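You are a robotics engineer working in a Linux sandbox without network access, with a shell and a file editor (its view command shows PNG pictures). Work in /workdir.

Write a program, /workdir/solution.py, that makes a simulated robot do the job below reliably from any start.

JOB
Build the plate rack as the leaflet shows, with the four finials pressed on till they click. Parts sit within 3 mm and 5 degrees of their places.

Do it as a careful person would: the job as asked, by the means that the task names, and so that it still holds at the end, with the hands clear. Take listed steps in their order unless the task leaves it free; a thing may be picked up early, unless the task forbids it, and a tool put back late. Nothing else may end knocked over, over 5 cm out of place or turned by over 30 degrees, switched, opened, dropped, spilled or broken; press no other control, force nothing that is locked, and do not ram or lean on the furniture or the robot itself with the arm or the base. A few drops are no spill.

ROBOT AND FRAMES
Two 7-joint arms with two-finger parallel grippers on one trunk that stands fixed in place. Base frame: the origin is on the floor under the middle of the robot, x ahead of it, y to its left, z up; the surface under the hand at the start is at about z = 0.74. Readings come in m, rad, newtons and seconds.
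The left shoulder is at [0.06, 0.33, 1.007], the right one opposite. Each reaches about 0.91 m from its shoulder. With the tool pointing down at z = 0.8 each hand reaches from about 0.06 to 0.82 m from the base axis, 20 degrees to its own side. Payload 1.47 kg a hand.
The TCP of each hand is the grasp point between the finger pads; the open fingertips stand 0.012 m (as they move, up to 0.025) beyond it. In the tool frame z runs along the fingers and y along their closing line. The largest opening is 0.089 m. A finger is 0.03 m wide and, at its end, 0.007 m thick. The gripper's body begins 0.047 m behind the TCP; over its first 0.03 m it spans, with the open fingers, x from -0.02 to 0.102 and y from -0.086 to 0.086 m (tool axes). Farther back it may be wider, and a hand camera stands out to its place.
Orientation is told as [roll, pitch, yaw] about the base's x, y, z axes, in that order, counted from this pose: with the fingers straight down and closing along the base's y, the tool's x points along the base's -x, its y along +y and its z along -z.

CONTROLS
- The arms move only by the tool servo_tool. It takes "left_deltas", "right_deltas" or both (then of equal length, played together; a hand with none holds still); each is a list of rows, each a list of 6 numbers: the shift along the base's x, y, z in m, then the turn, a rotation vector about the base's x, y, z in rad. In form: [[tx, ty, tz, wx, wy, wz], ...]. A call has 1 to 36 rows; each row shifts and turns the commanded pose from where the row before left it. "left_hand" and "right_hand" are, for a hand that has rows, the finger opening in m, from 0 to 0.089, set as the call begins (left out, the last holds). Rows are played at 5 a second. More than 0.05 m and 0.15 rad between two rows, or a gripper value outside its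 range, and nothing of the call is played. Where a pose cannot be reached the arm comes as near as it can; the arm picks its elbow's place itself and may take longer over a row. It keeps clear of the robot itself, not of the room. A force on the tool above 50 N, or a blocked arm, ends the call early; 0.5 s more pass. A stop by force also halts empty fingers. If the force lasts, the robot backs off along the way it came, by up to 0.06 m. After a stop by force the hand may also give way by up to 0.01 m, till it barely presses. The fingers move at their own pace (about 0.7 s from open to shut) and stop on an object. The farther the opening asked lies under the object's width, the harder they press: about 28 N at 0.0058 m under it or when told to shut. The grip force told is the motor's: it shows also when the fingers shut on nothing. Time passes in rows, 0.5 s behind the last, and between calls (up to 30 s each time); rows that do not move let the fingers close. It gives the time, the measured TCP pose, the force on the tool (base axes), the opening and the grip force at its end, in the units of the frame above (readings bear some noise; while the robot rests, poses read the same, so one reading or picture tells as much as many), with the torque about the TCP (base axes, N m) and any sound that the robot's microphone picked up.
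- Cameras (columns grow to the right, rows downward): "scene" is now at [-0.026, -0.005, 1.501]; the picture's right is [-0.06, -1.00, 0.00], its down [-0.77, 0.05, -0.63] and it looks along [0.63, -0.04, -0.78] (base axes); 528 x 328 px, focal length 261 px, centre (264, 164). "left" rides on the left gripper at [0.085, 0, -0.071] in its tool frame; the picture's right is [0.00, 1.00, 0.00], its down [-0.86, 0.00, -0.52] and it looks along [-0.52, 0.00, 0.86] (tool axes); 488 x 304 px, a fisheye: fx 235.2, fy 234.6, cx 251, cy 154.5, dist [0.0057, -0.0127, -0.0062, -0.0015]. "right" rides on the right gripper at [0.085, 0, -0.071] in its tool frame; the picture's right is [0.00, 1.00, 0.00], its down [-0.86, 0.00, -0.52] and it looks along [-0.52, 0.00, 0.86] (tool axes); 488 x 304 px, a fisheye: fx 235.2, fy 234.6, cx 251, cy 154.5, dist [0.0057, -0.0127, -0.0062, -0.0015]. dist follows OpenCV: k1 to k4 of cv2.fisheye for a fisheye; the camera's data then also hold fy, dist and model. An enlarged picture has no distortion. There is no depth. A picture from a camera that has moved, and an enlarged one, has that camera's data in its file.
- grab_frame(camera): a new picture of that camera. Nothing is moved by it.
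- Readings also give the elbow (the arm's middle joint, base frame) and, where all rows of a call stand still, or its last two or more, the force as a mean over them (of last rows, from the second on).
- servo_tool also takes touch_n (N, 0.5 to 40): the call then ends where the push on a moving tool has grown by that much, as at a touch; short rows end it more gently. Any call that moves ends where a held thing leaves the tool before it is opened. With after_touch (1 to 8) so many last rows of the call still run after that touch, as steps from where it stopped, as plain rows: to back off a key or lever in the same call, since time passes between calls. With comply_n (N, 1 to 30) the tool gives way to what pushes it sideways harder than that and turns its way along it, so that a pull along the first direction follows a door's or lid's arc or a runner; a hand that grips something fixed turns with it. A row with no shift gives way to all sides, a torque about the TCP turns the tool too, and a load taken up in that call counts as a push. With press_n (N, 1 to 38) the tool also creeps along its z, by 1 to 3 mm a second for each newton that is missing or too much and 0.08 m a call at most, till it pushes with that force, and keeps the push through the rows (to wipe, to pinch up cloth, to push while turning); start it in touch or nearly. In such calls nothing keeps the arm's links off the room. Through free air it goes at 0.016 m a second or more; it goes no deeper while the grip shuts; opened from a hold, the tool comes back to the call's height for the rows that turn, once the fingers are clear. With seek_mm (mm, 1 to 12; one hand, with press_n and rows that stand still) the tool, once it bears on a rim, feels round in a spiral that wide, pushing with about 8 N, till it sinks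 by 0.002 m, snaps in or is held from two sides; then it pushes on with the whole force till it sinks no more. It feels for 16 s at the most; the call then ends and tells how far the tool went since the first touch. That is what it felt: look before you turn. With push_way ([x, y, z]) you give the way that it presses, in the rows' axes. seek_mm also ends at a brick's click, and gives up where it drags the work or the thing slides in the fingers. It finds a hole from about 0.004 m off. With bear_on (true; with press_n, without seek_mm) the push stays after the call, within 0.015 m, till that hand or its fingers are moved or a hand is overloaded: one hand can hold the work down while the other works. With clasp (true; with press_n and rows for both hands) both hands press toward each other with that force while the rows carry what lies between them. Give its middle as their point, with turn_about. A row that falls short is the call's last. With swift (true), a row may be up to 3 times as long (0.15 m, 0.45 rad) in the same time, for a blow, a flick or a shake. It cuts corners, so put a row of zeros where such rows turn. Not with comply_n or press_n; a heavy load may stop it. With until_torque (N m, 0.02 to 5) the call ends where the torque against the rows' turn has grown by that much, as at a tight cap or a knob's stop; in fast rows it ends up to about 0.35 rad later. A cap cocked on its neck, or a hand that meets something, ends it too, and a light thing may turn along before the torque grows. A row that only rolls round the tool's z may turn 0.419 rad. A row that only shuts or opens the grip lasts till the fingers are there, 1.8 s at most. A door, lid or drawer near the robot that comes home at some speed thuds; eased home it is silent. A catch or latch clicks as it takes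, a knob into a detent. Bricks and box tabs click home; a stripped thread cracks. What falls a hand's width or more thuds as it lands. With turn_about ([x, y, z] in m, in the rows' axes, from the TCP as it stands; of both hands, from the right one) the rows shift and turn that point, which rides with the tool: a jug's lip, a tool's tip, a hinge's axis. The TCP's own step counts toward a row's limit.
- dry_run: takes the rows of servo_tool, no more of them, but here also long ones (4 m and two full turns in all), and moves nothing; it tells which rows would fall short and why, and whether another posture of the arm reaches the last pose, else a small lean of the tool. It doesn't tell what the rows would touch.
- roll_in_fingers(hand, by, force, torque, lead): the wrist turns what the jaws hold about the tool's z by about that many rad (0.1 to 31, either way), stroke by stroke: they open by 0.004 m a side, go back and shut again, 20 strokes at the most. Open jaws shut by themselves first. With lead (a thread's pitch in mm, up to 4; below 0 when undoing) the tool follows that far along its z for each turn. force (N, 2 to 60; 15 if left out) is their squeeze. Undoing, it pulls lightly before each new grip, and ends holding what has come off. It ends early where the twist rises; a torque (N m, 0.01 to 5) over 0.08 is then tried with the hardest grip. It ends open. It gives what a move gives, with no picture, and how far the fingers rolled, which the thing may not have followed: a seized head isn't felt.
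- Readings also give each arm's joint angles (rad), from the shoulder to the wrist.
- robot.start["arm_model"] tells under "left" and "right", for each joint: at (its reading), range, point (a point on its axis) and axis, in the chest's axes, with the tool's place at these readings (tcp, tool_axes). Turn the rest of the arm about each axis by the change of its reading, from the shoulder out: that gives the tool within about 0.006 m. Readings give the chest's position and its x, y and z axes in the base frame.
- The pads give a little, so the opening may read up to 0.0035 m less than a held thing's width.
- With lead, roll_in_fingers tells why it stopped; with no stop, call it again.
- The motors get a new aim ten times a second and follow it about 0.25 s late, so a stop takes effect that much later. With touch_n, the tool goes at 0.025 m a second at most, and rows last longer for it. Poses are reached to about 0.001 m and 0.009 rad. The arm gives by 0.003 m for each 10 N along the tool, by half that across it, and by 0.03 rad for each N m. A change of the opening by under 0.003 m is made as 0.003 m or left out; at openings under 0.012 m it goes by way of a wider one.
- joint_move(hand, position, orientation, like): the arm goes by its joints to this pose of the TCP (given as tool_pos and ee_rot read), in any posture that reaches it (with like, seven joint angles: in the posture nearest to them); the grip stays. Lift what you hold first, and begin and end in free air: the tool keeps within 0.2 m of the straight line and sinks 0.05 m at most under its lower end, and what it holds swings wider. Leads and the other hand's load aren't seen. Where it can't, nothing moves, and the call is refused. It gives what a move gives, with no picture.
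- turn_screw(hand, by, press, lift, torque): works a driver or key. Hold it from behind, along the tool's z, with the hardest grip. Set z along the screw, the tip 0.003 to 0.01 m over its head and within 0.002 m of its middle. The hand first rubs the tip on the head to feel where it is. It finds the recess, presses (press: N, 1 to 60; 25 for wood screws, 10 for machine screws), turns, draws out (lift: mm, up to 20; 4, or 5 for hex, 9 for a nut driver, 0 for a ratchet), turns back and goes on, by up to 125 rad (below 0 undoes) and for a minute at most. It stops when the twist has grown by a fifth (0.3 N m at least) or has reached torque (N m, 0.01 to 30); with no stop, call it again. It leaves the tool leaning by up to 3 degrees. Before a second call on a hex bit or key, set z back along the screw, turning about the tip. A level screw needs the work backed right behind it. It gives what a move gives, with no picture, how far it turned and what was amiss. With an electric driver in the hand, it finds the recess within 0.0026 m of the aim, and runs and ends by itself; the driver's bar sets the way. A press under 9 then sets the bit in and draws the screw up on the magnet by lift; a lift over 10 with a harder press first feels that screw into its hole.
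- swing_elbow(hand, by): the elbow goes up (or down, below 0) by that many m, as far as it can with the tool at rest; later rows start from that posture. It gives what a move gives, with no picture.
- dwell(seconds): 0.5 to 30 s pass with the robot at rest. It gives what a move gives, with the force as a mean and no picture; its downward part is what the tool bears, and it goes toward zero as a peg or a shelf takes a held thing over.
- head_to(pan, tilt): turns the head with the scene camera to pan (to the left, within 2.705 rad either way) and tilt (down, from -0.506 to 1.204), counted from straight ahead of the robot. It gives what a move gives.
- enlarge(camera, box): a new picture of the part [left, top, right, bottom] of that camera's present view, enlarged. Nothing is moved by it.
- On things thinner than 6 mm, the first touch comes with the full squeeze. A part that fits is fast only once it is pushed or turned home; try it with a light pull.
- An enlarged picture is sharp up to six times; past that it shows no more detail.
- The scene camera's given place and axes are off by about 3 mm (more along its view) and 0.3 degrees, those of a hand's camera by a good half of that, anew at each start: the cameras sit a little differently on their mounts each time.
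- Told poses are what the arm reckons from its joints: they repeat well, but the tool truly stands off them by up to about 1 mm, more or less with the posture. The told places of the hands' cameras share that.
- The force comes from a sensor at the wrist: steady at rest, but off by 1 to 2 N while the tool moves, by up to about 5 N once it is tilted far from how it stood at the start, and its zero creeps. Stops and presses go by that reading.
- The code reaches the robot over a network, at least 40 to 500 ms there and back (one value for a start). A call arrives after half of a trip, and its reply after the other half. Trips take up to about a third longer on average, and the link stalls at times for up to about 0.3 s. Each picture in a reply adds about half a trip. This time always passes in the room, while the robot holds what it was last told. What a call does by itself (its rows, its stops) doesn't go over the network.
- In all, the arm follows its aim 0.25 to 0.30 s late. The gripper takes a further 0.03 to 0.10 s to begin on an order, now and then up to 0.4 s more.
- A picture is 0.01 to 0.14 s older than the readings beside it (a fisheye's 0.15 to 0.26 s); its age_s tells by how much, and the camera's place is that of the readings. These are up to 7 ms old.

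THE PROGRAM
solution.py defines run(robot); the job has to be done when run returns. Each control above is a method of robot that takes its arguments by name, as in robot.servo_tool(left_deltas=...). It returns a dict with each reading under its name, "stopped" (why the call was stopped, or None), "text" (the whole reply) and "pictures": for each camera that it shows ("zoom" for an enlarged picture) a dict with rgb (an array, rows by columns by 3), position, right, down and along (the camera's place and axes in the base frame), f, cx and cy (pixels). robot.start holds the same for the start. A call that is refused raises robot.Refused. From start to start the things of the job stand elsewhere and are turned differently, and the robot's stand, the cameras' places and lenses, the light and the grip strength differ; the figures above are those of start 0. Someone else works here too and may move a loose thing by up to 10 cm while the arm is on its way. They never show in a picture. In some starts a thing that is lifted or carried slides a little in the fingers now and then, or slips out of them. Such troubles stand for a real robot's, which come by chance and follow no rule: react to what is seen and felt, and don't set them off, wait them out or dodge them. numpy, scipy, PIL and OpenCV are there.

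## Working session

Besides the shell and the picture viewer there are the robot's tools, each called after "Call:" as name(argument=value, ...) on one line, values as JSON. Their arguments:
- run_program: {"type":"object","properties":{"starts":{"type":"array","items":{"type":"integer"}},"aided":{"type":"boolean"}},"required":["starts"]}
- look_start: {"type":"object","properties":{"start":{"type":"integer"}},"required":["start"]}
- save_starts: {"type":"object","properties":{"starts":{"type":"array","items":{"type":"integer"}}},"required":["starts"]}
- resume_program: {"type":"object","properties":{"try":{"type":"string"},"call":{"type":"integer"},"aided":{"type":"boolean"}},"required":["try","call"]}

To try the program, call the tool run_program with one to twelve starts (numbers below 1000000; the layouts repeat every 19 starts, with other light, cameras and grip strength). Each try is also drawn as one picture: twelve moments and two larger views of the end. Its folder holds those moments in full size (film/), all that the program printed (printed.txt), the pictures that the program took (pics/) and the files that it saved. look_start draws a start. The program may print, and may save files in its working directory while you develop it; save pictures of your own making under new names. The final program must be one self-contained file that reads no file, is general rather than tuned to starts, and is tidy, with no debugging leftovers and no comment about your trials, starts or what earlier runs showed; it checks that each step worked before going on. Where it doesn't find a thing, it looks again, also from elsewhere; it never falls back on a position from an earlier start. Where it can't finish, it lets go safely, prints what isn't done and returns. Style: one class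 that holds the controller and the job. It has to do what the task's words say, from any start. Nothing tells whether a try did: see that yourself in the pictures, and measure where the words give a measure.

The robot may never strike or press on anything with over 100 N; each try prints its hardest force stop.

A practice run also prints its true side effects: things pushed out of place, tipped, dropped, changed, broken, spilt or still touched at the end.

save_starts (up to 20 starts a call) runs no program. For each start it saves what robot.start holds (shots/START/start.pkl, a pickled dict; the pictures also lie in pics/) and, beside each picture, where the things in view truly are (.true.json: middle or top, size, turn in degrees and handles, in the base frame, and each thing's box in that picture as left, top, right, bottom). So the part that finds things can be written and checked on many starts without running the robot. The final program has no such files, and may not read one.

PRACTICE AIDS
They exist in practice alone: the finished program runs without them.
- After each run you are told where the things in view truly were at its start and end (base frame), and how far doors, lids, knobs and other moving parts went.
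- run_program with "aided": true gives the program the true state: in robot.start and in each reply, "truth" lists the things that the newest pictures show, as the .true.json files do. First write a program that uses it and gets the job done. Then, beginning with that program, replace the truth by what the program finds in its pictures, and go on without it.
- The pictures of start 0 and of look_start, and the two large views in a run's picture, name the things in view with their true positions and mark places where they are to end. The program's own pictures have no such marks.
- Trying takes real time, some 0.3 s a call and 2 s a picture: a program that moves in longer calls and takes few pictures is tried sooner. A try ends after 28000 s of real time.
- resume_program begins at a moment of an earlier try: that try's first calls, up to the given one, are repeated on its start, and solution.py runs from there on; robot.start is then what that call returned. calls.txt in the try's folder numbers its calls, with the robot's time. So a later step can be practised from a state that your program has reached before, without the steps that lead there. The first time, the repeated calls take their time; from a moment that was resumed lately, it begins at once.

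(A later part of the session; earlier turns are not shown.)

```bash
cd /workdir && cat src/a_head.py src/b_ctrl.py
```

```text
"""Builds the plate rack: posts, rails, dowels, cap strips and finials, in the leaflet's order.

The head camera finds the parts. Their outlines are then fitted in close pictures, before each
grasp, in the hand and against the rack. Every step is felt, checked, and repeated if it failed.
Lengths are in metres. A pose is a 4x4 matrix in the robot's base frame; a part's own frame has
its origin in the middle of its underside, z up and x along its length.
"""
import itertools
from types import SimpleNamespace

import cv2
import numpy as np
from scipy.spatial.transform import Rotation

TABLE = 0.74
UP = np.array([0.0, 0.0, 1.0])
SIDE = {'left': 1, 'right': -1}
SHOULDER = {hand: np.array([0.06, 0.33 * side, 1.007]) for hand, side in SIDE.items()}
TOOL_AT_REST = np.diag([-1.0, 1.0, -1.0])

# Boards: length, width, thickness, then their holes and the holes' chamfer.
BORE = 0.0067
PITCHES = (-0.125, -0.075, -0.025, 0.025, 0.075, 0.125)
ROWS = (-0.05, 0.05)
BOARDS = {
    'base': ((0.29, 0.144, 0.022), list(itertools.product(PITCHES, ROWS)), 0.002),
    'rail': ((0.29, 0.028, 0.016), [(x, 0.0) for x in PITCHES], 0.0015),
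    'strip': ((0.29, 0.028, 0.008), [(-0.125, 0.0), (0.125, 0.0)], 0.0015),
    'holder': ((0.19, 0.15, 0.026), [], 0.0),
    'batten': ((0.226, 0.016, 0.012), [], 0.0),
    'leaflet': ((0.44, 0.01, 0.31), [], 0.0),
}
# Turned parts: radius and height along the profile, from the foot up.
TURNED = {kind: np.array(profile) / 1000 for kind, profile in {
    'dowel': [(4.85, 0), (6.35, 1.5), (6.35, 113.5), (4.85, 115)],
    'post': [(4.85, 0), (6.35, 1.5), (6.35, 14), (12, 14), (12, 33), (9.35, 38), (11.2, 56.5),
             (9.35, 75), (12, 80), (12, 99), (6.35, 99), (6.35, 130.5), (4.85, 132)],
    'finial': [(11.2, 0), (11.2, 10), (12.3, 14.5), (11.5, 21), (7.4, 27), (0.5, 30)],
}.items()}
# The same as stacks of cylinders (radius, from, to), for clearance and for what hides what.
STACKS = {
    'dowel': [(0.00635, 0.0, 0.115)],
    'post': [(0.00635, 0.0, 0.132), (0.012, 0.014, 0.033), (0.01, 0.033, 0.08),
             (0.012, 0.08, 0.099)],
    'finial': [(0.011, 0.0, 0.022), (0.0075, 0.022, 0.027)],
}
WIDTH = {'post': 0.0127, 'dowel': 0.0127, 'finial': 0.0246, 'rail': 0.028, 'strip': 0.028}
REVERSIBLE = ('dowel', 'rail', 'strip')
# Where a turned part can be gripped from the side: height, width, cost, angles to its axis.
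SIDE_GRIPS = {
    'dowel': [(level, 0.0127, cost, (0.8, 1.1, 1.3, 1.57)) for level, cost in
              ((0.095, 0.0), (0.07, 0.1), (0.045, 0.2))],
    'post': [(0.116, 0.0127, 0.0, (0.8, 1.1, 1.3, 1.57)), (0.086, 0.024, 0.2, (1.1, 1.3, 1.57)),
             (0.022, 0.024, 0.4, (1.57, 2.0))],
    'finial': [(0.0145, 0.0246, 0.0, (1.15, 1.57, 2.0))],
}

COLOUR = {'base': 'wood', 'post': 'wood', 'rail': 'wood', 'dowel': 'wood', 'strip': 'walnut',
          'finial': 'walnut', 'holder': 'orange', 'batten': 'orange', 'leaflet': 'paper'}
TOW_OPENING = 0.043

# Where each part belongs, in the base's frame, in the leaflet's order.
SLOTS = {
    'post': [(x, y, 0.008) for x in (-0.125, 0.125) for y in ROWS],
    'rail': [(0.0, y, 0.107) for y in ROWS],
    'dowel': [(x, y, 0.008) for x in PITCHES[1:-1] for y in ROWS],
    'strip': [(0.0, y, 0.123) for y in ROWS],
    'finial': [(x, y, 0.131) for x in (-0.125, 0.125) for y in ROWS],
}
# How far above its place a part first meets the rack.
ENTRY = {'post': 0.014, 'rail': 0.033, 'dowel': 0.115, 'strip': 0.017, 'finial': 0.009}
# Where the pegs wait, in the holder's frame.
POCKETS = [(kind, (x, y, z)) for kind, y, z in
           (('dowel', -0.048, 0.006), ('dowel', 0.0, 0.006), ('post', 0.048, 0.012))
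           for x in (0.069, 0.023, -0.023, -0.069)]

# How far a camera may sit from its told place (shift, turn): as mounted, and once measured.
MOUNT_DOUBT = {'scene': np.array([3, 3, 6, 5, 5, 5]) / 1000,
               'left': np.array([2, 2, 3, 3, 3, 3]) / 1000,
               'right': np.array([2, 2, 3, 3, 3, 3]) / 1000}
MOUNT_PLAY = {camera: np.array([0.6, 0.6, 0.6, 1, 1, 1]) / 1000 for camera in MOUNT_DOUBT}
FIXED = 1e-5

# The map of the table: rows along x, columns along y.
CELL = 0.002
MAP_X, MAP_Y = np.arange(0.15, 1.1, CELL), np.arange(-0.8, 0.8, CELL)


def turn(vector):
    """Rotation matrix of a rotation vector."""
    return Rotation.from_rotvec(vector).as_matrix()


def pose(position=(0, 0, 0), rotation=None):
    matrix = np.eye(4)
    matrix[:3, 3] = position
    if rotation is not None:
        matrix[:3, :3] = rotation
    return matrix


def squared(frame):
    """The pose with rounding errors taken out of its axes."""
    return pose(frame[:3, 3], Rotation.from_matrix(frame[:3, :3]).as_matrix())


def upright(position, yaw=0.0):
    return pose(position, turn(yaw * UP))


def inverse(frame):
    return np.linalg.inv(frame)


def apply(frame, points):
    return np.asarray(points) @ frame[:3, :3].T + frame[:3, 3]


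def twist(step):
    """The pose given by six numbers: a shift and a rotation vector."""
    return pose(step[:3], turn(step[3:]))


def untwist(frame):
    return np.r_[frame[:3, 3], Rotation.from_matrix(frame[:3, :3]).as_rotvec()]


def yaw_of(frame):
    return np.arctan2(frame[1, 0], frame[0, 0])


def lean_of(frame):
    return np.arccos(np.clip(frame[2, 2], -1, 1))


def roll_of(frame):
    return wrap(np.arctan2(frame[2, 1], frame[2, 2]), np.pi)


def wrap(angle, period=2 * np.pi):
    return (angle + period / 2) % period - period / 2


def length(vectors):
    return np.linalg.norm(vectors, axis=-1)


def spread(start, stop, step):
    """Evenly spaced values about a step apart, half a step in from both ends."""
    count = max(1, round(abs(stop - start) / step))
    return start + (stop - start) * (np.arange(count) + 0.5) / count


def raised(frame, height):
    return pose(height * UP) @ frame


def off_kilter(thing):
    """Whether a part lies on its side or leans far."""
    return abs(roll_of(thing.pose)) > 1.15 if thing.kind in BOARDS else lean_of(thing.pose) > 0.3


def thing_at(kind, frame, state='loose'):
    return SimpleNamespace(kind=kind, pose=frame, state=state)


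def tool_axes(heading, tilt=0.0):
    """Fingers down and leaning by tilt toward the heading, on whose side the camera rides."""
    return turn(heading * UP) @ turn([0, -tilt, 0]) @ np.diag([1.0, -1.0, -1.0])


def heading_of(tool):
    return np.arctan2(tool[0, 1], -tool[1, 1])


def between(start, goal, pace):
    """Tool poses from start to goal, turning the way that keeps the wrist within its range."""
    headings = heading_of(start), heading_of(goal)
    first, last = (turn(-h * UP) @ end[:3, :3] for h, end in zip(headings, (start, goal)))
    tilt = Rotation.from_matrix(last @ first.T).as_rotvec()
    swing, shift = headings[1] - headings[0], goal[:3, 3] - start[:3, 3]
    count = int(np.ceil(max(length(shift) / pace, (abs(swing) + length(tilt)) / 0.13, 1)))
    return [pose(start[:3, 3] + share * shift,
                 turn((headings[0] + share * swing) * UP) @ turn(share * tilt) @ first)
            for share in np.arange(1, count + 1) / count]


def fingertip(opening):
    """How far the fingertips stand beyond the grasp point."""
    return np.interp(opening, (0, 0.013, 0.028, 0.04, 0.06, 0.089),
                     (0.0243, 0.0252, 0.0252, 0.0243, 0.0212, 0.0122))


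def hand_solids(tool, opening):
    """The two fingertips, the two fingers behind them, then the gripper's body and camera."""
    tip, gap = fingertip(opening), opening / 2
    spans = [((-0.015, 0.015), (s * gap, s * (gap + 0.007)), (tip - 0.027, tip)) for s in (1, -1)]
    spans += [((-0.016, 0.016), (s * gap, s * (gap + 0.02)), (-0.047, tip - 0.027)) for s in (1, -1)]
    side = max(0.06, gap + 0.042)
    spans += [((-0.02, 0.02), (-side, side), (-0.077, -0.04)),
              ((0.02, 0.102), (-0.03, 0.03), (-0.1, -0.047)),
              ((-0.042, 0.045), (-0.06, 0.06), (-0.25, -0.077))]
    return [(tool @ pose(np.mean(span, 1)), np.ptp(span, axis=1) / 2, False) for span in spans]


def stretch(hand, tool):
    """How far the wrist is from the shoulder; the arm is straight at 0.649."""
    axis = tool[:3, 2]
    arm = tool[:3, 3] - 0.247 * axis - SHOULDER[hand]
    return np.hypot(arm @ axis, length(arm - (arm @ axis) * axis) - 0.076)


def bearing(hand, frame):
    away = frame[:3, 3] - SHOULDER[hand]
    return np.arctan2(away[1], away[0])


def reachable(hand, tool):
    return (0.2 < stretch(hand, tool) < 0.636 and abs(heading_of(tool) - bearing(hand, tool)) < 2.0
            and abs(heading_of(tool)) < 2.6 and tool[2, 2] < -0.1)


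def grips(kind):
    """Ways to hold a part: the tool's pose in its frame, the width held, and how unhandy it is.

    The usual ones come from above; the others are for parts that lie on their sides.
    """
    def hold(axes, point, cost, across=0.0, width=WIDTH[kind], usual=False):
        return SimpleNamespace(pose=pose(point - axes @ (across, 0, fingertip(width)), axes),
                               width=width, cost=cost + (not usual), usual=usual)

    if kind in BOARDS:
        thick = BOARDS[kind][0][2]
        ways = [(tilt, along, 1.5 * tilt + 3 * abs(along + 0.03) + 6 * max(abs(along) - 0.06, 0))
                for tilt in (0, 0.25, 0.45) for along in np.arange(-0.12, 0.121, 0.015)]
        levels = {'rail': ((0.003, 0),), 'strip': ((-0.002, 0), (0.001, 0.15))}[kind]
        return ([hold(tool_axes(0, tilt), (along, 0, level + 0.012 * np.sin(tilt)), cost + extra,
                      usual=-0.1 < along < 0.08) for tilt, along, cost in ways for level, extra in levels]
                + [hold(turn([-np.pi / 2, 0, 0]) @ tool_axes(0, tilt), (along, 0.012 * np.sin(tilt), thick / 2),
                        cost, width=thick) for tilt, along, cost in ways])
    if kind == 'finial':
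        above = [hold(tool_axes(0, tilt), (0.007 * np.sin(tilt), 0, 0.0145 - 0.007 * np.cos(tilt)),
                      tilt, -0.007 * tilt, usual=True) for tilt in (0, 0.2, 0.4, 0.6, 0.8)]
    else:
        level, across = {'post': (0.111, -0.005), 'dowel': (0.106, -0.007)}[kind]
        above = [hold(tool_axes(0, tilt), (0, 0, level), abs(tilt - 0.35), across, usual=True)
                 for tilt in (0.35, 0.5, 0.65, 0.2)]
    radius = TURNED[kind][:, 0].max()
    return above + [hold(tool_axes(0, side * tilt), (side * (radius - air - 0.015 * abs(np.cos(tilt))), 0, level),
                         cost + 150 * air + 0.3 * abs(tilt - 1.1) + 0.2 * (side < 0), width=width)
                    for level, width, cost, tilts in SIDE_GRIPS[kind] for tilt in tilts
                    for side in (1, -1) for air in (0.0005, 0.002)]


def twins(kind, frame, heading):
    """The poses at which a part looks just the same; one of them faces the heading."""
    if kind in BOARDS:
        spins = (0, np.pi)
    else:
        toward = frame[:3, :3].T @ (turn(heading * UP)[:, 0] if abs(frame[2, 2]) > 0.95 else -UP)
        spins = np.arctan2(toward[1], toward[0]) + np.arange(16) * np.pi / 8
    spun = [frame @ upright((0, 0, 0), spin) for spin in spins]
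    return spun + [twin @ flip_of(kind) for twin in spun if kind in REVERSIBLE and frame[2, 2] < 0.8]


def skin(solid, step):
    """Points all over a solid's surface."""
    frame, half, is_round = solid
    axes = [np.linspace(-h, h, 2 + int(2 * h / step)) for h in half]
    if is_round:
        return apply(frame, [(half[0] * np.cos(a), half[0] * np.sin(a), z)
                             for a in np.arange(8) * np.pi / 4 for z in axes[2]])
    grid = np.stack(np.meshgrid(*axes), -1).reshape(-1, 3)
    return apply(frame, grid[(abs(grid) > half - 1e-9).any(1)])


def solids(kind, frame):
    """A part as boxes and cylinders: (pose of the middle, half sizes, is it round)."""
    if kind in BOARDS:
        half = np.array(BOARDS[kind][0]) / 2
        return [(frame @ pose(half * UP), half, False)]
    return [(frame @ pose((low + high) / 2 * UP), np.array([r, r, (high - low) / 2]), True)
            for r, low, high in STACKS[kind]]


def middle_of(kind):
    """The middle of a part, in its own frame."""
    return UP * (BOARDS[kind][0][2] if kind in BOARDS else TURNED[kind][-1, 1]) / 2


def centre_of(thing):
    return apply(thing.pose, middle_of(thing.kind))


def about_middle(kind, rotation):
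    """Turns a part about its own middle."""
    return pose(middle_of(kind), rotation) @ pose(-middle_of(kind))


def flip_of(kind):
    return about_middle(kind, turn([np.pi, 0, 0]))


def lowest(kind, frame):
    """The height of a part's lowest point."""
    if kind in BOARDS:
        return corners(solids(kind, frame)[0])[:, 2].min()
    return frame[2, 3] + (TURNED[kind] @ (-np.sin(lean_of(frame)), frame[2, 2])).min()


def corners(solid):
    frame, half, is_round = solid
    if is_round:
        ring = [(np.cos(a), np.sin(a)) for a in np.arange(8) * np.pi / 4]
    else:
        ring = [(1, 1), (1, -1), (-1, -1), (-1, 1)]
    return apply(frame, half * [(x, y, z) for x, y in ring for z in (-1, 1)])


def distance(points, solid):
    """Signed distance of points from a solid."""
    frame, half, is_round = solid
    local = (points - frame[:3, 3]) @ frame[:3, :3]
    over = abs(local) - half
    if is_round:
        over = np.stack([length(local[..., :2]) - half[0], over[..., 2]], -1)
    return length(np.maximum(over, 0)) + np.minimum(over.max(-1), 0)


def crossing(points, eye, solid, grow=0.0):
    """The share of the way from each point to the eye at which it leaves a solid, or zero."""
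    frame, half, is_round = solid
    half = half + grow
    start = (points - frame[:3, 3]) @ frame[:3, :3]
    ray = (eye - points) @ frame[:3, :3] + 1e-12
    ends = np.stack([(-half - start) / ray, (half - start) / ray])
    enter, leave = ends.min(0).max(-1), ends.max(0).min(-1)
    if is_round:
        square = (ray[..., :2] ** 2).sum(-1)
        middle = -(start[..., :2] * ray[..., :2]).sum(-1) / square
        chord = middle ** 2 - ((start[..., :2] ** 2).sum(-1) - half[0] ** 2) / square
        chord = np.sign(chord) * np.sqrt(abs(chord))
        enter, leave = np.maximum(enter, middle - chord), np.minimum(leave, middle + chord)
    return leave * ((leave > enter) & (enter < 1) & (leave > 0))


def hidden(points, eye, solid, grow):
    """Which points the solid, grown by that much, hides from the eye."""
    return crossing(points, eye, solid, grow) * length(eye - points) > 3 * max(grow, 0)


def turned_outline(profile, eye, step):
    """Points and tangents of the silhouette of a profile turned about z."""
    run = np.diff(np.r_[[(0, profile[0, 1])], profile, [(0, profile[-1, 1])]], axis=0)
    off_axis, bearing = length(eye[:2]), np.arctan2(eye[1], eye[0])
    points, tangents = [], []
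    for k, (r, z) in enumerate(profile):
        angle = spread(0, 2 * np.pi, step / r)
        facing = [rise * (off_axis * np.cos(angle - bearing) - r) - out * (eye[2] - z) > 0
                  for out, rise in run[k:k + 2]]
        convex = run[k, 0] * run[k + 1, 1] > run[k, 1] * run[k + 1, 0]
        for a in angle[(facing[0] != facing[1]) & convex]:
            points.append((r * np.cos(a), r * np.sin(a), z))
            tangents.append((-np.sin(a), np.cos(a), 0))
        out, rise = run[k + 1]
        if rise > step and abs(r + out / rise * (eye[2] - z)) < off_axis:
            limb = np.arccos((r + out / rise * (eye[2] - z)) / off_axis)
            for a in (bearing - limb, bearing + limb):
                radial = np.array([np.cos(a), np.sin(a), 0])
                for share in spread(0, 1, step / rise):
                    points.append((r + share * out) * radial + (z + share * rise) * UP)
                    tangents.append((out * radial + rise * UP) / np.hypot(out, rise))
    return points, tangents


def board_outline(kind, eye, step):
    """Points and tangents of a board's visible edges and of the rims of its holes."""
    size, holes, chamfer = BOARDS[kind]
    half = np.array(size) / 2
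    from_middle = eye - half * UP
    points, tangents = [], []
    for axis, signs in itertools.product(range(3), itertools.product((-1, 1), repeat=2)):
        across = [k for k in range(3) if k != axis]
        if (from_middle[across] * signs > half[across]).any():
            for along in spread(-half[axis], half[axis], 2 * step):
                points.append(np.insert(half[across] * signs, axis, along) + half * UP)
                tangents.append(np.eye(3)[axis])
    face = np.sign(from_middle[2])
    for hole, a in itertools.product(holes, spread(0, 2 * np.pi, min(step / BORE, 0.5))):
        radial = np.array([np.cos(a), np.sin(a), 0])
        sight = from_middle - (*hole, face * half[2])
        if sight @ radial < face * sight[2]:
            rim = BORE * radial + face * (half[2] - chamfer) * UP
        else:
            rim = (BORE + chamfer) * radial + face * half[2] * UP
        points.append(rim + (*hole, half[2]))
        tangents.append((-radial[1], radial[0], 0))
    return points, tangents


def outline(kind, frame, eye, step):
    """Where a part at that pose shows edges to the eye: points and tangents."""
    eye = apply(inverse(frame), eye)
    if kind in BOARDS:
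        points, tangents = board_outline(kind, eye, step)
    else:
        points, tangents = turned_outline(TURNED[kind], eye, step)
    return (apply(frame, np.reshape(points, (-1, 3))),
            np.reshape(tangents, (-1, 3)) @ frame[:3, :3].T)


def project(view, points):
    """Pixels of points in an undistorted picture, and their depths."""
    local = (points - view.pose[:3, 3]) @ view.pose[:3, :3]
    depth = np.maximum(local[..., 2], 1e-3)
    return view.f * local[..., :2] / depth[..., None] + view.centre, depth


def pixel_motion(view, points, frame):
    """How the points' pixels move with a small twist of a frame that carries them: N x 2 x 6."""
    local = (points - view.pose[:3, 3]) @ view.pose[:3, :3]
    axes = view.pose[:3, :3].T
    slope = axes[:2] - local[:, :2, None] / local[:, 2, None, None] * axes[2]
    slope = slope @ frame[:3, :3] * (view.f / local[:, 2, None, None])
    lever = apply(inverse(frame), points)
    return np.concatenate([slope, np.cross(lever[:, None], slope)], 2)


def sample(image, pixels):
    pixels = pixels.astype(np.float32)
    return cv2.remap(image, pixels[..., 0], pixels[..., 1], cv2.INTER_LINEAR,
                     borderMode=cv2.BORDER_REPLICATE)


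def blur(image, sigma):
    return cv2.GaussianBlur(image, (0, 0), sigma)


class RackBuilder:
    """Drives both arms and the cameras, keeps a model of the table, and does the job."""

    def __init__(self, robot):
        self.robot = robot
        self.now = dict(robot.start)
        self.lens = dict(robot.start['pictures'])
        self.aim = {hand: self.tool(hand) for hand in SIDE}
        self.eye = {hand: inverse(self.tool(hand)) @ self.told_pose(self.lens[hand]) for hand in SIDE}
        self.mount = {camera: np.zeros(6) for camera in MOUNT_DOUBT}
        self.palette = {}
        self.random = np.random.default_rng(0)
        self.table = TABLE
        self.table_edge = 0.0
        self.bare = None
        self.top = None
        self.last_seen = {}
        self.unrest = 0.0
        self.skins = {}
        self.site = None
        self.things = []
        self.base = None
        self.held = None
        self.clicked = False
        self.working = None

    # ------------------------------------------------------------------ moving

    def call(self, control, **arguments):
        reply = getattr(self.robot, control)(**arguments)
        self.now.update(reply)
        self.clicked |= any(sound in reply['text'] for sound in ('snap', 'click'))
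        return reply

    def tool(self, hand):
        """The measured pose of a hand's grasp point."""
        axes = Rotation.from_euler('xyz', self.now[hand + '_ee_rot']).as_matrix() @ TOOL_AT_REST
        return pose(self.now[hand + '_tool_pos'], axes)

    def opening(self, hand):
        return self.now[hand + '_opening']

    def force(self, hand):
        return np.array(self.now[hand + '_ft_force'])

    def move(self, hand, *legs, grip=None, rest=0, **options):
        """Plays legs of (goal, step length). Returns why it stopped early, if it did."""
        path = [self.aim[hand]]
        for goal, pace in legs:
            path += between(path[-1], goal, pace)
        path += [path[-1]] * rest
        if grip is not None:
            options[hand + '_hand'] = float(grip)
        for first in range(0, len(path) - 1, 36):
            poses = path[first:first + 37]
            rows = [[*(b[:3, 3] - a[:3, 3]), *untwist(pose((0, 0, 0), b[:3, :3] @ a[:3, :3].T))[3:]]
                    for a, b in zip(poses, poses[1:])]
            reply = self.call('servo_tool', **{hand + '_deltas': np.array(rows).tolist()}, **options)
            self.aim[hand] = poses[-1].copy()
            if reply['stopped']:
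                self.stop_on(hand, poses)
            self.carry(hand)
            if reply['stopped']:
                return reply['stopped']
        return None

    def stop_on(self, hand, poses):
        """Takes the place where the tool was stopped on its way as the commanded pose."""
        tool = self.tool(hand)
        way = [step for a, b in zip(poses, poses[1:]) for step in between(a, b, 0.0003)]
        nearest = min(way, key=lambda step: length(untwist(inverse(tool) @ step) * (1, 1, 1, .1, .1, .1)))
        self.aim[hand] = nearest if length(nearest[:3, 3] - tool[:3, 3]) < 0.003 else tool

    def carry(self, hand):
        """Keeps a held part with its hand in the model, and notices when it is gone."""
        if self.held is None or self.held.hand != hand:
            return
        self.held.pose = self.tool(hand) @ self.held.grip
        if self.opening(hand) < self.held.width / 2 or 'left the tool' in str(self.now['stopped']):
            part, self.held = self.held, None
            self.forget(part)
            raise RuntimeError(f'a {part.kind} slipped out of the fingers')

    def glide(self, hand, *goals, pace=0.04, grip=None):
        """Moves through free air, comes to rest, and checks that the tool got there."""
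        for _ in range(3):
            stopped = self.move(hand, *[(goal, pace) for goal in goals], grip=grip, rest=2)
            if stopped and 'left the tool' not in stopped:
                raise RuntimeError(f'the {hand} arm was stopped: {stopped}')
            miss = untwist(inverse(goals[-1]) @ self.tool(hand))
            if length(miss[:3]) < 0.0016 and length(miss[3:]) < 0.015:
                return
            if not stopped:
                goals = goals[-1:]
            self.aim[hand] = self.tool(hand)
        raise RuntimeError(f'the {hand} hand did not reach its place')

    def feel(self, hand, *legs, force=4.0):
        """Moves until the tool is pushed back with that force. Returns the way still to go."""
        self.move(hand, *legs, touch_n=force)
        return length(legs[-1][0][:3, 3] - self.tool(hand)[:3, 3])

    def set_grip(self, hand, opening):
        self.move(hand, grip=opening, rest=1)
        if opening > 0 and abs(self.opening(hand) - opening) > 0.003:
            self.move(hand, rest=3)

    def let_go(self, hand, opening):
        part, self.held = self.held, None
        part.state = 'loose'
        self.set_grip(hand, opening)

    @staticmethod
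    def rest_pose(hand):
        return pose((0.25, 0.56 * SIDE[hand], 1.05), tool_axes(0.5 * SIDE[hand]))

    def unfold(self):
        """Brings both arms to the sides, elbows up and cameras outward, and looks at the table."""
        for hand in ('right', 'left'):
            rest = self.rest_pose(hand)
            angles = Rotation.from_matrix(rest[:3, :3] @ TOOL_AT_REST).as_euler('xyz')
            self.call('joint_move', hand=hand, position=rest[:3, 3].tolist(),
                      orientation=angles.tolist(), like=[-0.9, -0.6, 0.0, 2.35, 0.0, 1.4, -0.4])
            self.aim[hand] = self.tool(hand)
        self.call('head_to', pan=0.0, tilt=0.87)
        self.call('dwell', seconds=0.5)

    def use(self, hand):
        """Gives the table to one hand (or to none): the other one goes to its side."""
        if self.working not in (None, hand):
            self.travel(self.working, self.rest_pose(self.working))
        self.working = hand

    # ------------------------------------------------------------------ taking pictures

    @staticmethod
    def told_pose(picture):
        axes = np.array([picture['right'], picture['down'], picture['along']], float).T
        return squared(pose(picture['position'], axes))

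    def hand_screens(self, camera):
        """The parts of the robot that can stand in a camera's way."""
        screens = []
        for hand in SIDE:
            tool = self.tool(hand)
            own = hand_solids(tool, self.opening(hand))
            wrist, elbow = apply(tool, (0, 0, -0.23)), np.array(self.now[hand + '_elbow'])
            axes = Rotation.align_vectors([elbow - wrist], [UP])[0].as_matrix()
            forearm = (pose((wrist + elbow) / 2, axes),
                       np.array([0.08, 0.08, length(elbow - wrist) / 2 + 0.05]), True)
            knuckles = [(tool @ pose((0, s * (0.025 + self.opening(hand) / 2), -0.035)),
                         np.array([0.02, 0.022, 0.025]), False) for s in (1, -1)]
            screens += knuckles + (own[:5] if camera == hand else own + [forearm])
        return screens

    def look(self, camera, points):
        """An enlarged picture that takes in these points."""
        lens = self.lens[camera]
        size = np.array(lens['rgb'].shape[1::-1])
        eye = self.tool(camera) @ self.eye[camera] if camera in SIDE else self.told_pose(lens)
        local = apply(inverse(eye), points)
        off_axis = length(local[:, :2]) + 1e-9
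        if camera in SIDE:
            scale, shape = np.arctan2(off_axis, local[:, 2]) / off_axis, np.ones(2)
        else:
            scale, shape = 1 / local[:, 2], size / size[1]
        pixels = np.clip(lens['f'] * local[:, :2] * scale[:, None] + (lens['cx'], lens['cy']), 0, size)
        half = shape * np.clip((np.ptp(pixels, axis=0) / shape).max() / 2 + 5, 32, size[1] / 2)
        middle = np.clip((pixels.min(0) + pixels.max(0)) / 2, half, size - half)
        box = np.round(np.r_[middle - half, middle + half]).astype(int).tolist()
        return self.view_of(camera, self.robot.enlarge(camera=camera, box=box)['pictures']['zoom'])

    def look_at(self, camera, things, margin=0.01):
        points = np.concatenate([corners((frame, half + margin, is_round)) for thing in things
                                 for frame, half, is_round in solids(thing.kind, thing.pose)])
        return self.look(camera, points)
```

```bash
cd /workdir && cat src/c_fit.py src/d_find.py
```

```text
    # ------------------------------------------------------------------ fitting outlines

    def view_of(self, camera, picture):
        """An enlarged picture with its camera's corrected pose, and the hands as they stood."""
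        told = self.told_pose(picture)
        return SimpleNamespace(
            camera=camera, told=told, pose=told @ twist(self.mount[camera]), f=picture['f'],
            centre=np.array([picture['cx'], picture['cy']]) - 0.5, maps={},
            rgb=blur(np.asarray(picture['rgb'], np.float32), 0.7), screens=self.hand_screens(camera))

    def edge_points(self, view, things):
        """The things' outline points that the view shows, with their normals in the picture."""
        eye = view.pose[:3, 3]
        points, tangents, owners = [], [], []
        for k, thing in enumerate(things):
            step = np.clip(5 * length(thing.pose[:3, 3] - eye) / view.f, 0.0012, 0.004)
            where, along = outline(thing.kind, thing.pose, eye, step)
            points.append(where)
            tangents.append(along)
            owners.append(np.full(len(where), k))
        points, tangents, owners = map(np.concatenate, (points, tangents, owners))
        pixels, depth = project(view, points)
        along = project(view, points + 1e-4 * tangents)[0] - pixels
        keep = ((pixels > 6) & (pixels < np.array(view.rgb.shape[1::-1]) - 7)).all(1)
        keep &= (depth > 0.03) & (length(along) * depth / view.f > 2e-5)
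        for solid in view.screens:
            keep[keep] = ~hidden(points[keep], eye, solid, 0.0005)
        for other in self.things:
            own = np.array([other is thing for thing in things])[owners]
            for solid in solids(other.kind, other.pose):
                for among, grow in ((keep & ~own, 0.0004), (keep & own, -0.0007)):
                    if among.any() and (grow > 0 or solid[2]):
                        keep[among] = ~hidden(points[among], eye, solid, grow)
        along = along[keep] / length(along[keep])[:, None]
        return SimpleNamespace(points=points[keep], pixels=pixels[keep],
                               normals=along[:, ::-1] * (1, -1),
                               unit=np.maximum(0.8, 0.00025 * view.f / depth[keep]))

    @staticmethod
    def edge_maps(view, reach):
        """For twelve directions, how much of an edge lies within that many pixels."""
        if 0 not in view.maps:
            level = blur(view.rgb.mean(2), 4)[..., None] + 25
            gx = cv2.Sobel(view.rgb, -1, 1, 0) / (8 * level)
            gy = cv2.Sobel(view.rgb, -1, 0, 1) / (8 * level)
            xx, xy, yy = (blur((a * b).mean(2), 1.2) for a, b in ((gx, gx), (gx, gy), (gy, gy)))
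            across = [np.sqrt(abs(xx * c * c + 2 * xy * c * s + yy * s * s))
                      for c, s in ((np.cos(a), np.sin(a)) for a in np.arange(12) * np.pi / 12)]
            excess = [np.maximum(across[k] - 1.5 * across[k - 6], 0) for k in range(12)]
            view.maps[0] = np.array([e / (e + 0.012) for e in excess], np.float32)
        if reach not in view.maps:
            disc = cv2.getStructuringElement(cv2.MORPH_ELLIPSE, (reach | 1, reach | 1))
            view.maps[reach] = np.array([blur(cv2.dilate(m, disc), reach / 2)
                                         for m in view.maps[0]])
        return view.maps[reach]

    def search(self, views, group):
        """Moves a group to the pose within its doubt that puts its outline on the most edges."""
        sigma = np.r_[group.sigma, np.zeros(2 * len(views))]
        seen = []
        for k, view in enumerate(views):
            edge = self.edge_points(view, group.things)
            if len(edge.points) >= 8:
                few = slice(None, None, 1 + len(edge.points) // 250)
                motion = np.zeros((len(edge.points[few]), 2, len(sigma)))
                motion[..., :6] = pixel_motion(view, edge.points[few], group.frame)
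                motion[..., 6 + 2 * k:8 + 2 * k] = np.eye(2)
                sigma[6 + 2 * k:8 + 2 * k] = (len(views) > 1) * 2 * np.median(edge.unit)
                angle = np.arctan2(edge.normals[few, 1], edge.normals[few, 0])
                seen.append((view, edge.pixels[few], motion,
                             np.round(angle * 12 / np.pi).astype(int) % 12))
        if not seen:
            return
        best, width = np.zeros((1, len(sigma))), 1.0
        for count in (3000, 1200, 1000, 800, 600, 600):
            tries = best[self.random.integers(len(best), size=count)]
            tries = np.r_[best, tries + width * self.random.normal(size=tries.shape)]
            score = -0.004 * (tries ** 2).sum(1)
            for view, pixels, motion, direction in seen:
                scatter = 0.3 * width * np.sqrt(((motion * sigma) ** 2).sum((1, 2)).mean())
                maps = self.edge_maps(view, int(2 ** np.clip(np.round(np.log2(scatter)), 0, 4)))
                x, y = np.moveaxis(pixels[..., None] + motion @ (tries * sigma).T + 0.5, 1, 0)
                x = np.clip(x, 0, maps.shape[2] - 1).astype(int)
                y = np.clip(y, 0, maps.shape[1] - 1).astype(int)
                score += maps[direction[:, None], y, x].mean(0) / len(seen)
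            best, width = tries[np.argsort(-score)[:30]], width * 0.45
        self.shift_group(group, best[0, :6] * group.sigma)

    def match(self, view, group, window):
        """Pairs the group's outline points with the nearest clear edges of the picture."""
        edge = self.edge_points(view, group.things)
        if len(edge.points) < 8:
            return None
        steps = np.arange(-2 * window - 2, 2 * window + 3) / 2
        across = edge.normals * edge.unit[:, None]
        line = edge.pixels[:, None] + steps[:, None] * across[:, None]
        colour = np.mean([sample(view.rgb, line + side * edge.normals[:, None, ::-1] * (1, -1))
                          for side in (-1.5, 0, 1.5)], 0)
        change = length(colour[:, 2:] - colour[:, :-2]) / (colour.mean((1, 2))[:, None] + 25)
        before, at, after = change[:, :-2], change[:, 1:-1], change[:, 2:]
        merit = at / (at + 0.15) * ((at >= before) & (at > after))
        pick = (np.arange(len(at)), (merit / (1 + (steps[2:-2] / window) ** 2)).argmax(1))
        bend = np.minimum(before[pick] - 2 * at[pick] + after[pick], -1e-6)
        offset = steps[2:-2][pick[1]] + np.clip((before[pick] - after[pick]) / bend / 4, -0.3, 0.3)
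        return SimpleNamespace(
            view=view, group=group, local=apply(inverse(group.frame), edge.points),
            target=edge.pixels + offset[:, None] * across, normals=edge.normals / edge.unit[:, None],
            trust=np.clip(merit[pick] * 5 - 0.4, 0, 1), miss=offset)

    @staticmethod
    def group(things, sigma, frame=None):
        """Things that move as one, with the doubt about each of the six motions of a frame."""
        frame = things[0].pose.copy() if frame is None else frame
        return SimpleNamespace(things=things, frame=frame, start=frame, sigma=np.array(sigma),
                               quality=0.0, count=0, support=0)

    @staticmethod
    def shift_group(group, step):
        moved = group.frame @ twist(step)
        for thing in group.things:
            thing.pose = squared(moved @ inverse(group.frame) @ thing.pose)
        group.frame = moved

    def adjust(self, matches, groups, mounts, doubt, tolerance):
        """One robust least-squares step for the groups' poses and the cameras' mounts."""
        cameras = list(mounts)
        sigma = np.concatenate([g.sigma for g in groups] + [doubt[c] for c in cameras])
        off = np.concatenate([untwist(inverse(g.start) @ g.frame) for g in groups]
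                             + [mounts[c] - self.mount[c] for c in cameras])
        normal, pull = np.diag(sigma ** -2.0), -off / sigma ** 2
        for m in matches:
            points = apply(m.group.frame, m.local)
            m.miss = ((m.target - project(m.view, points)[0]) * m.normals).sum(1)
            slope = np.zeros((len(points), len(sigma) // 6, 6))
            own = [g is m.group for g in groups].index(True)
            for column, frame, sign in ((own, m.group.frame, 1),
                                        (len(groups) + cameras.index(m.view.camera), m.view.pose, -1)):
                slope[:, column] = sign * np.einsum('ni,nij->nj', m.normals,
                                                    pixel_motion(m.view, points, frame))
            slope = slope.reshape(len(points), -1)
            weight = m.trust / (1 + (m.miss / tolerance) ** 2) ** 2 * min(1, 100 / len(points))
            normal += slope.T @ (weight[:, None] * slope)
            pull += slope.T @ (weight * m.miss)
        steps = np.linalg.solve(normal, pull).reshape(-1, 6)
        for group, step in zip(groups, steps):
            self.shift_group(group, step)
        for camera, step in zip(cameras, steps[len(groups):]):
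            mounts[camera] = mounts[camera] + step
        for m in matches:
            m.view.pose = m.view.told @ twist(mounts[m.view.camera])

    def fit(self, views, groups, search=True):
        """Fits groups of things to the views; each group's quality is the share of it found."""
        mounts = {view.camera: self.mount[view.camera] for view in views}
        for view in views:
            view.pose = view.told @ twist(mounts[view.camera])
        for group in groups if search else ():
            self.search(views, group)
        matches = []
        for window in (6, 4, 3, 2):
            matches = [self.match(view, group, window) for view in views for group in groups]
            matches = [m for m in matches if m]
            for tolerance in (window, window / 2, window / 2):
                self.adjust(matches, groups, mounts, MOUNT_PLAY, tolerance)
        for group in groups:
            own = [m for m in matches if m.group is group]
            group.quality, group.count = self.agreement(own)
            group.support = sum(self.agreement([m])[0] > 0.55 for m in own)
            if group.things[0].kind in ('base', 'rail') and self.is_off_by_a_hole(views, group):
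                group.quality = 0.0
        return matches

    @staticmethod
    def agreement(matches):
        """The share of the outline points that lie on an edge, and how many points there are."""
        found = [m.trust * (abs(m.miss) < 1.2) for m in matches if m]
        count = sum(map(len, found))
        return sum(map(sum, found)) / max(count, 20), count

    def is_off_by_a_hole(self, views, group):
        """Whether a drilled board would fit better one hole farther along."""
        along = group.frame[:3, :3].T @ group.things[0].pose[:3, 0] * (PITCHES[1] - PITCHES[0])
        rivals = []
        for step in (np.r_[along, 0, 0, 0], np.r_[-along, 0, 0, 0]):
            self.shift_group(group, step)
            rivals.append(self.agreement([self.match(view, group, 2) for view in views])[0])
            self.shift_group(group, -step)
        return max(rivals) > group.quality

    # ------------------------------------------------------------------ finding things

    def all_of(self, *kinds, state=None):
        return [thing for thing in self.things if thing.kind in kinds and state in (None, thing.state)]

    def forget(self, thing):
        self.things = [other for other in self.things if other is not thing]
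        self.last_seen[thing.kind] = thing.pose

    @staticmethod
    def tints(rgb):
        """Redness, yellowness and brightness, on a log scale."""
        logs = np.log(rgb + 6)
        return np.stack([logs[..., 0] - logs[..., 1], logs[..., 1] - logs[..., 2], logs.mean(-1)], -1)

    def colours(self, rgb, camera):
        """Masks of the pixels that have the colour of each material."""
        table, wood_redness = self.palette.get(camera, self.palette['scene'])
        red, yellow, light = np.moveaxis((self.tints(rgb) - table) / (wood_redness, wood_redness, 1), -1, 0)
        return {'table': (red < 0.35) & (abs(yellow) < 0.3),
                'paper': (red > 0.3) & (red < 0.75) & (yellow < 0) & (light > 0.1),
                'orange': (red > 1.1) & (yellow > 0.6),
                'wood': (red > 0.72) & (red < 1.35) & (yellow < 0.5) & (light > 0.1),
                'walnut': (red > 1.25) & (yellow < 0.75) & (light < 0.2)}

    def top_view(self, views):
        """The head camera's views laid onto the table, sorted into colours."""
        level = self.table + 0.02
        grid = np.stack(np.broadcast_arrays(MAP_X[:, None], MAP_Y, level), -1)
        rgb, seen = np.zeros(grid.shape, np.float32), np.zeros(grid.shape[:2], bool)
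        for view in sorted(views, key=lambda view: view.f):
            pixels = project(view, grid)[0]
            inside = ((pixels > 1) & (pixels < np.array(view.rgb.shape[1::-1]) - 2)).all(-1)
            rgb[inside] = sample(view.rgb, pixels)[inside]
            seen |= inside
        top = SimpleNamespace(views=views, eye=views[0].pose[:3, 3], level=level)
        seen &= ~self.shadow(top, views[0].screens)
        if 'scene' not in self.palette:
            middle = self.tints(rgb[seen & (abs(grid[..., 0] - 0.6) < 0.25) & (abs(grid[..., 1]) < 0.5)])
            green = middle[:, 0] < np.percentile(middle[:, 0], 10) + 0.04
            self.palette['scene'] = [np.median(middle[green], 0), 0.175]
        vars(top).update({name: mask & seen for name, mask in self.colours(rgb, 'scene').items()})
        return top

    @staticmethod
    def along_sight(top, points, level):
        """Where the lines of sight to these points cross a level."""
        return top.eye + (points - top.eye) * ((level - top.eye[2]) / (points[..., 2:] - top.eye[2]))

    def shadow(self, top, bodies):
        """The cells of the top view that these solids cover."""
        mask = np.zeros((len(MAP_X), len(MAP_Y)), np.uint8)
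        for frame, half, is_round in bodies:
            points = corners((frame, half + 0.002, is_round))
            points[:, 2] = np.minimum(points[:, 2], top.eye[2] - 0.01)
            cells = (self.along_sight(top, points, top.level)[:, 1::-1] - (MAP_Y[0], MAP_X[0])) / CELL
            cv2.fillConvexPoly(mask, cv2.convexHull(np.round(cells).astype(np.int32)), 1)
        return mask > 0

    def unexplained(self, top, mask):
        """The part of a mask that lies over the table and that no known thing covers."""
        known = [solid for thing in self.things for solid in solids(thing.kind, thing.pose)]
        return mask & ~self.shadow(top, known) & (MAP_X[:, None] > self.table_edge + 0.01)

    def best_overlay(self, top, mask, weigh, radius, yaws, level):
        """The score and pose at which a pattern of weights covers the most of a mask."""
        steps = np.arange(-round(radius / CELL), round(radius / CELL) + 1) * CELL
        x, y = np.meshgrid(steps, steps, indexing='ij')
        best = (-1.0, None)
        for yaw in yaws:
            weights = weigh(x * np.cos(yaw) + y * np.sin(yaw), y * np.cos(yaw) - x * np.sin(yaw))
            weights = (weights / weights[weights > 0].sum()).astype(np.float32)
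            score = cv2.filter2D(mask.astype(np.float32), -1, weights, borderType=cv2.BORDER_CONSTANT)
            row, column = np.unravel_index(score.argmax(), score.shape)
            if score[row, column] > best[0]:
                spot = self.along_sight(top, np.array([MAP_X[row], MAP_Y[column], top.level]), level)
                best = (score[row, column], upright(spot, yaw))
        return best

    def find_board(self, top, kind, mask, level, yaws=np.radians(np.arange(0, 180, 3))):
        """The pose of the best match for a board whose top lies at that level, or None."""
        (long, wide, thick), holes, _ = BOARDS[kind]

        def weigh(x, y):
            outside = np.maximum(abs(x) - long / 2, abs(y) - wide / 2)
            weights = np.where(outside < 0, 1.0, -0.7 * (outside < 0.012))
            for hole_x, hole_y in holes:
                weights[np.hypot(x - hole_x, y - hole_y) < BORE] = -1
            return weights

        score, frame = self.best_overlay(top, self.unexplained(top, mask), weigh,
                                         np.hypot(long, wide) / 2 + 0.015, yaws, level)
        return raised(frame, -thick) if score > 0.25 else None

    def adopt(self, views, guesses, sigma, need, pivot=np.eye(4)):
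        """Fits each guess (a list of things) and keeps the best one if it is really there."""
        known, best = self.things, None
        for things in guesses:
            self.things = known + things
            group = self.group(things, sigma, things[0].pose @ pivot)
            self.fit(views, [group])
            if group.quality > (best.quality if best else need):
                best = group
        self.things = known + (best.things if best else [])
        return best

    def find_base(self, top):
        """Finds the base, with all that has been built on it."""
        rack = self.rack() if self.base else [thing_at('base', upright((0, 0, 0), np.pi / 2), 'built')]
        self.things = [thing for thing in self.things if thing.state not in ('built', 'started')]
        frame = self.find_board(top, 'base', top.wood, self.table + 0.022)
        if frame is not None:
            yaw = yaw_of(rack[0].pose)
            move = upright(frame[:3, 3], wrap(yaw_of(frame) - yaw, np.pi) + yaw) @ inverse(rack[0].pose)
            for thing in rack:
                thing.pose = move @ thing.pose
            if self.adopt(top.views, [rack], (0.004, 0.004, FIXED, FIXED, FIXED, 0.03), 0.45):
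                self.base = rack[0]
                return
        self.things += rack * (self.base is not None)
        raise RuntimeError('the base is not to be seen')

    def find_holder(self, top):
        """Finds the peg holder, full of pegs, and which way round it stands."""
        frame = self.find_board(top, 'holder', top.orange, self.table + 0.013)
        if frame is not None:
            frames = [upright((*frame[:2, 3], self.table), yaw_of(frame) + flip) for flip in (0, np.pi)]
            guesses = [[thing_at('holder', frame, 'fixed')]
                       + [thing_at(kind, frame @ pose(spot), 'stored') for kind, spot in POCKETS]
                       for frame in frames]
            self.adopt(top.views, guesses, (0.008, 0.012, FIXED, FIXED, FIXED, 0.03), 0.3)

    def find_battens(self, top):
        def weigh(x, y):
            outside = np.maximum(abs(x) - 0.113, abs(abs(y) - 0.084) - 0.008)
            return np.where(outside < 0, 1.0, -0.3 * (outside < 0.02))

        score, frame = self.best_overlay(top, self.unexplained(top, top.orange), weigh, 0.17,
                                         np.radians(np.arange(0, 180, 5)), self.table + 0.01)
        if score > 0.05:
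            pair = [thing_at('batten', frame @ pose((0, y, -0.01)), 'fixed') for y in (-0.084, 0.084)]
            self.adopt(top.views, [pair], (0.012, 0.003, FIXED, FIXED, FIXED, 0.01), 0.0)

    def find_leaflet(self, top):
        """The leaflet is only an obstacle: a sheet that leans back from its lower edge."""
        def weigh(x, y):
            return np.where((abs(x) < 0.217) & (y > 0) & (y < 0.03), 1.0,
                            -1.0 * ((abs(x) < 0.25) & (abs(y) < 0.03)))

        score, frame = self.best_overlay(top, top.paper & (MAP_X[:, None] > 0.55), weigh, 0.26,
                                         np.radians(np.arange(-130, -49, 3)), self.table)
        if score > 0.2:
            self.things.append(thing_at('leaflet', frame @ pose(rotation=turn([-0.55, 0, 0])), 'fixed'))

    def find_bar(self, top, kind):
        """Finds a rail or a strip, which may lie on the battens, off them, or askew on one."""
        mask = top.wood if kind == 'rail' else top.walnut
        frame = self.find_board(top, kind, mask, self.table + 0.008 + BOARDS[kind][0][2])
        if frame is None:
            return None
        guesses = [[thing_at(kind, frame @ about_middle(kind, turn([roll, 0, 0])))]
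                   for roll in (0, -0.7, 0.7)]
        return self.adopt(top.views, guesses, (0.005, 0.003, 0.003, 0.15, 0.03, 0.025), 0.4)

    def blobs(self, top, mask, smallest, largest):
        """The patches of a mask with an area in that range, each as points on the map's level."""
        mask = cv2.morphologyEx(self.unexplained(top, mask).astype(np.uint8), cv2.MORPH_OPEN,
                                np.ones((3, 3), np.uint8))
        count, labels, stats, _ = cv2.connectedComponentsWithStats(mask)
        for label in np.argsort(-stats[1:, cv2.CC_STAT_AREA]) + 1:
            if smallest < stats[label, cv2.CC_STAT_AREA] * CELL ** 2 < largest:
                rows, columns = np.nonzero(labels == label)
                yield np.c_[MAP_X[rows], MAP_Y[columns], np.full(len(rows), top.level)]

    def find_finials(self, top):
        for blob in self.blobs(top, top.walnut | top.orange, 0.00012, 0.002):
            spot = self.along_sight(top, blob.mean(0), self.table + 0.014)
            if len(self.all_of('finial')) < 4:
                self.adopt(top.views, [[thing_at('finial', raised(pose(spot), -0.014))]],
                           (0.006, 0.006, FIXED, FIXED, FIXED, FIXED), 0.55)

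    def find_missing(self, top):
        """Looks in a top view for everything that the model lacks."""
        if not self.all_of('leaflet'):
            self.find_leaflet(top)
        if not self.all_of('holder'):
            self.find_holder(top)
        for kind in ('rail', 'strip'):
            while len(self.all_of(kind)) < 2 and self.find_bar(top, kind):
                pass
        if not self.all_of('batten'):
            self.find_battens(top)
        self.find_finials(top)

    def map_table(self, top):
        """Notes the table's near edge and where it is bare."""
        table = cv2.morphologyEx(top.table.astype(np.uint8), cv2.MORPH_CLOSE, np.ones((13, 13), np.uint8))
        row = (table[:, abs(MAP_Y) < 0.15].mean(1) > 0.7).argmax()
        self.table_edge = self.along_sight(top, np.array([MAP_X[row], 0, top.level]), self.table)[0] + 0.015
        self.bare = cv2.distanceTransform(table, cv2.DIST_L2, 3) * CELL

    def survey(self):
        """Looks over the whole table with the head camera, both arms aside."""
        self.use(None)
        self.lens['scene'] = self.robot.grab_frame(camera='scene')['pictures']['scene']
        views = [self.view_of('scene', self.lens['scene'])]
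        for near, far in ((0.3, 0.62), (0.56, 0.98)):
            for middle in (0.42, 0.0, -0.42):
                views.append(self.look('scene', [(x, middle + y, self.table)
                                                 for x in (near, far) for y in (-0.23, 0.23)]))
        top = self.top_view(views)
        top.views = views[1:]
        self.top = top
        self.map_table(top)
        if self.base is None or not self.refit(top.views, self.rack_group(0.005)):
            self.find_base(top)
        self.check_known(top.views)
        if self.site is None:
            self.find_missing(top)

    def rack(self):
        return [self.base] + [thing for thing in self.things
                              if thing.state in ('built', 'started') and thing is not self.base]

    def rack_group(self, doubt=0.002):
        return self.group(self.rack(), (doubt, doubt, FIXED, FIXED, FIXED, 5 * doubt))

    def loose_group(self, part):
        """A loose part with the freedom that its way of lying leaves it."""
        if part.kind in BOARDS:
            return self.group([part], (0.006, 0.003, 0.006, 0.08, 0.03, 0.015))
        if part.state == 'stored':
            return self.group([part], (0.0015, 0.0015, 0.0003, 0.008, 0.008, FIXED))
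        swing = (0.2 if part.kind == 'finial' else 0.03) if off_kilter(part) else FIXED
        return self.group([part], (0.004, 0.004, FIXED, FIXED, FIXED, swing), pose(centre_of(part)))

    def seat_group(self, part, doubt):
        """A part in its slot, of which only the height is in doubt, and a bar's slope."""
        slope = 5 * doubt if part.kind in BOARDS else 0.003
        return self.group([part], (0.0003, 0.0003, doubt, 0.003, slope, FIXED))

    def refit(self, views, group, need=0.5):
        """Fits a group anew. Returns if it is there, or None if too little of it is in view."""
        poses = [thing.pose for thing in group.things]
        self.fit(views, [group])
        if group.count >= 20 and group.quality > need:
            return True
        for thing, frame in zip(group.things, poses):
            thing.pose = frame
        return False if group.count >= 20 else None

    def check_known(self, views):
        """Refits what the model holds, and forgets the loose things that are no longer there."""
        for holder in self.all_of('holder'):
            pegs = self.all_of('post', 'dowel', state='stored')
            self.refit(views, self.group([holder] + pegs, (0.004, 0.004, FIXED, FIXED, FIXED, 0.01)))
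        if self.all_of('batten'):
            self.refit(views, self.group(self.all_of('batten'), (0.004, 0.004, FIXED, FIXED, FIXED, 0.01)))
        for part in self.all_of(*SLOTS, state='loose'):
            if self.refit(views, self.loose_group(part), 0.65) is False:
                self.forget(part)
```

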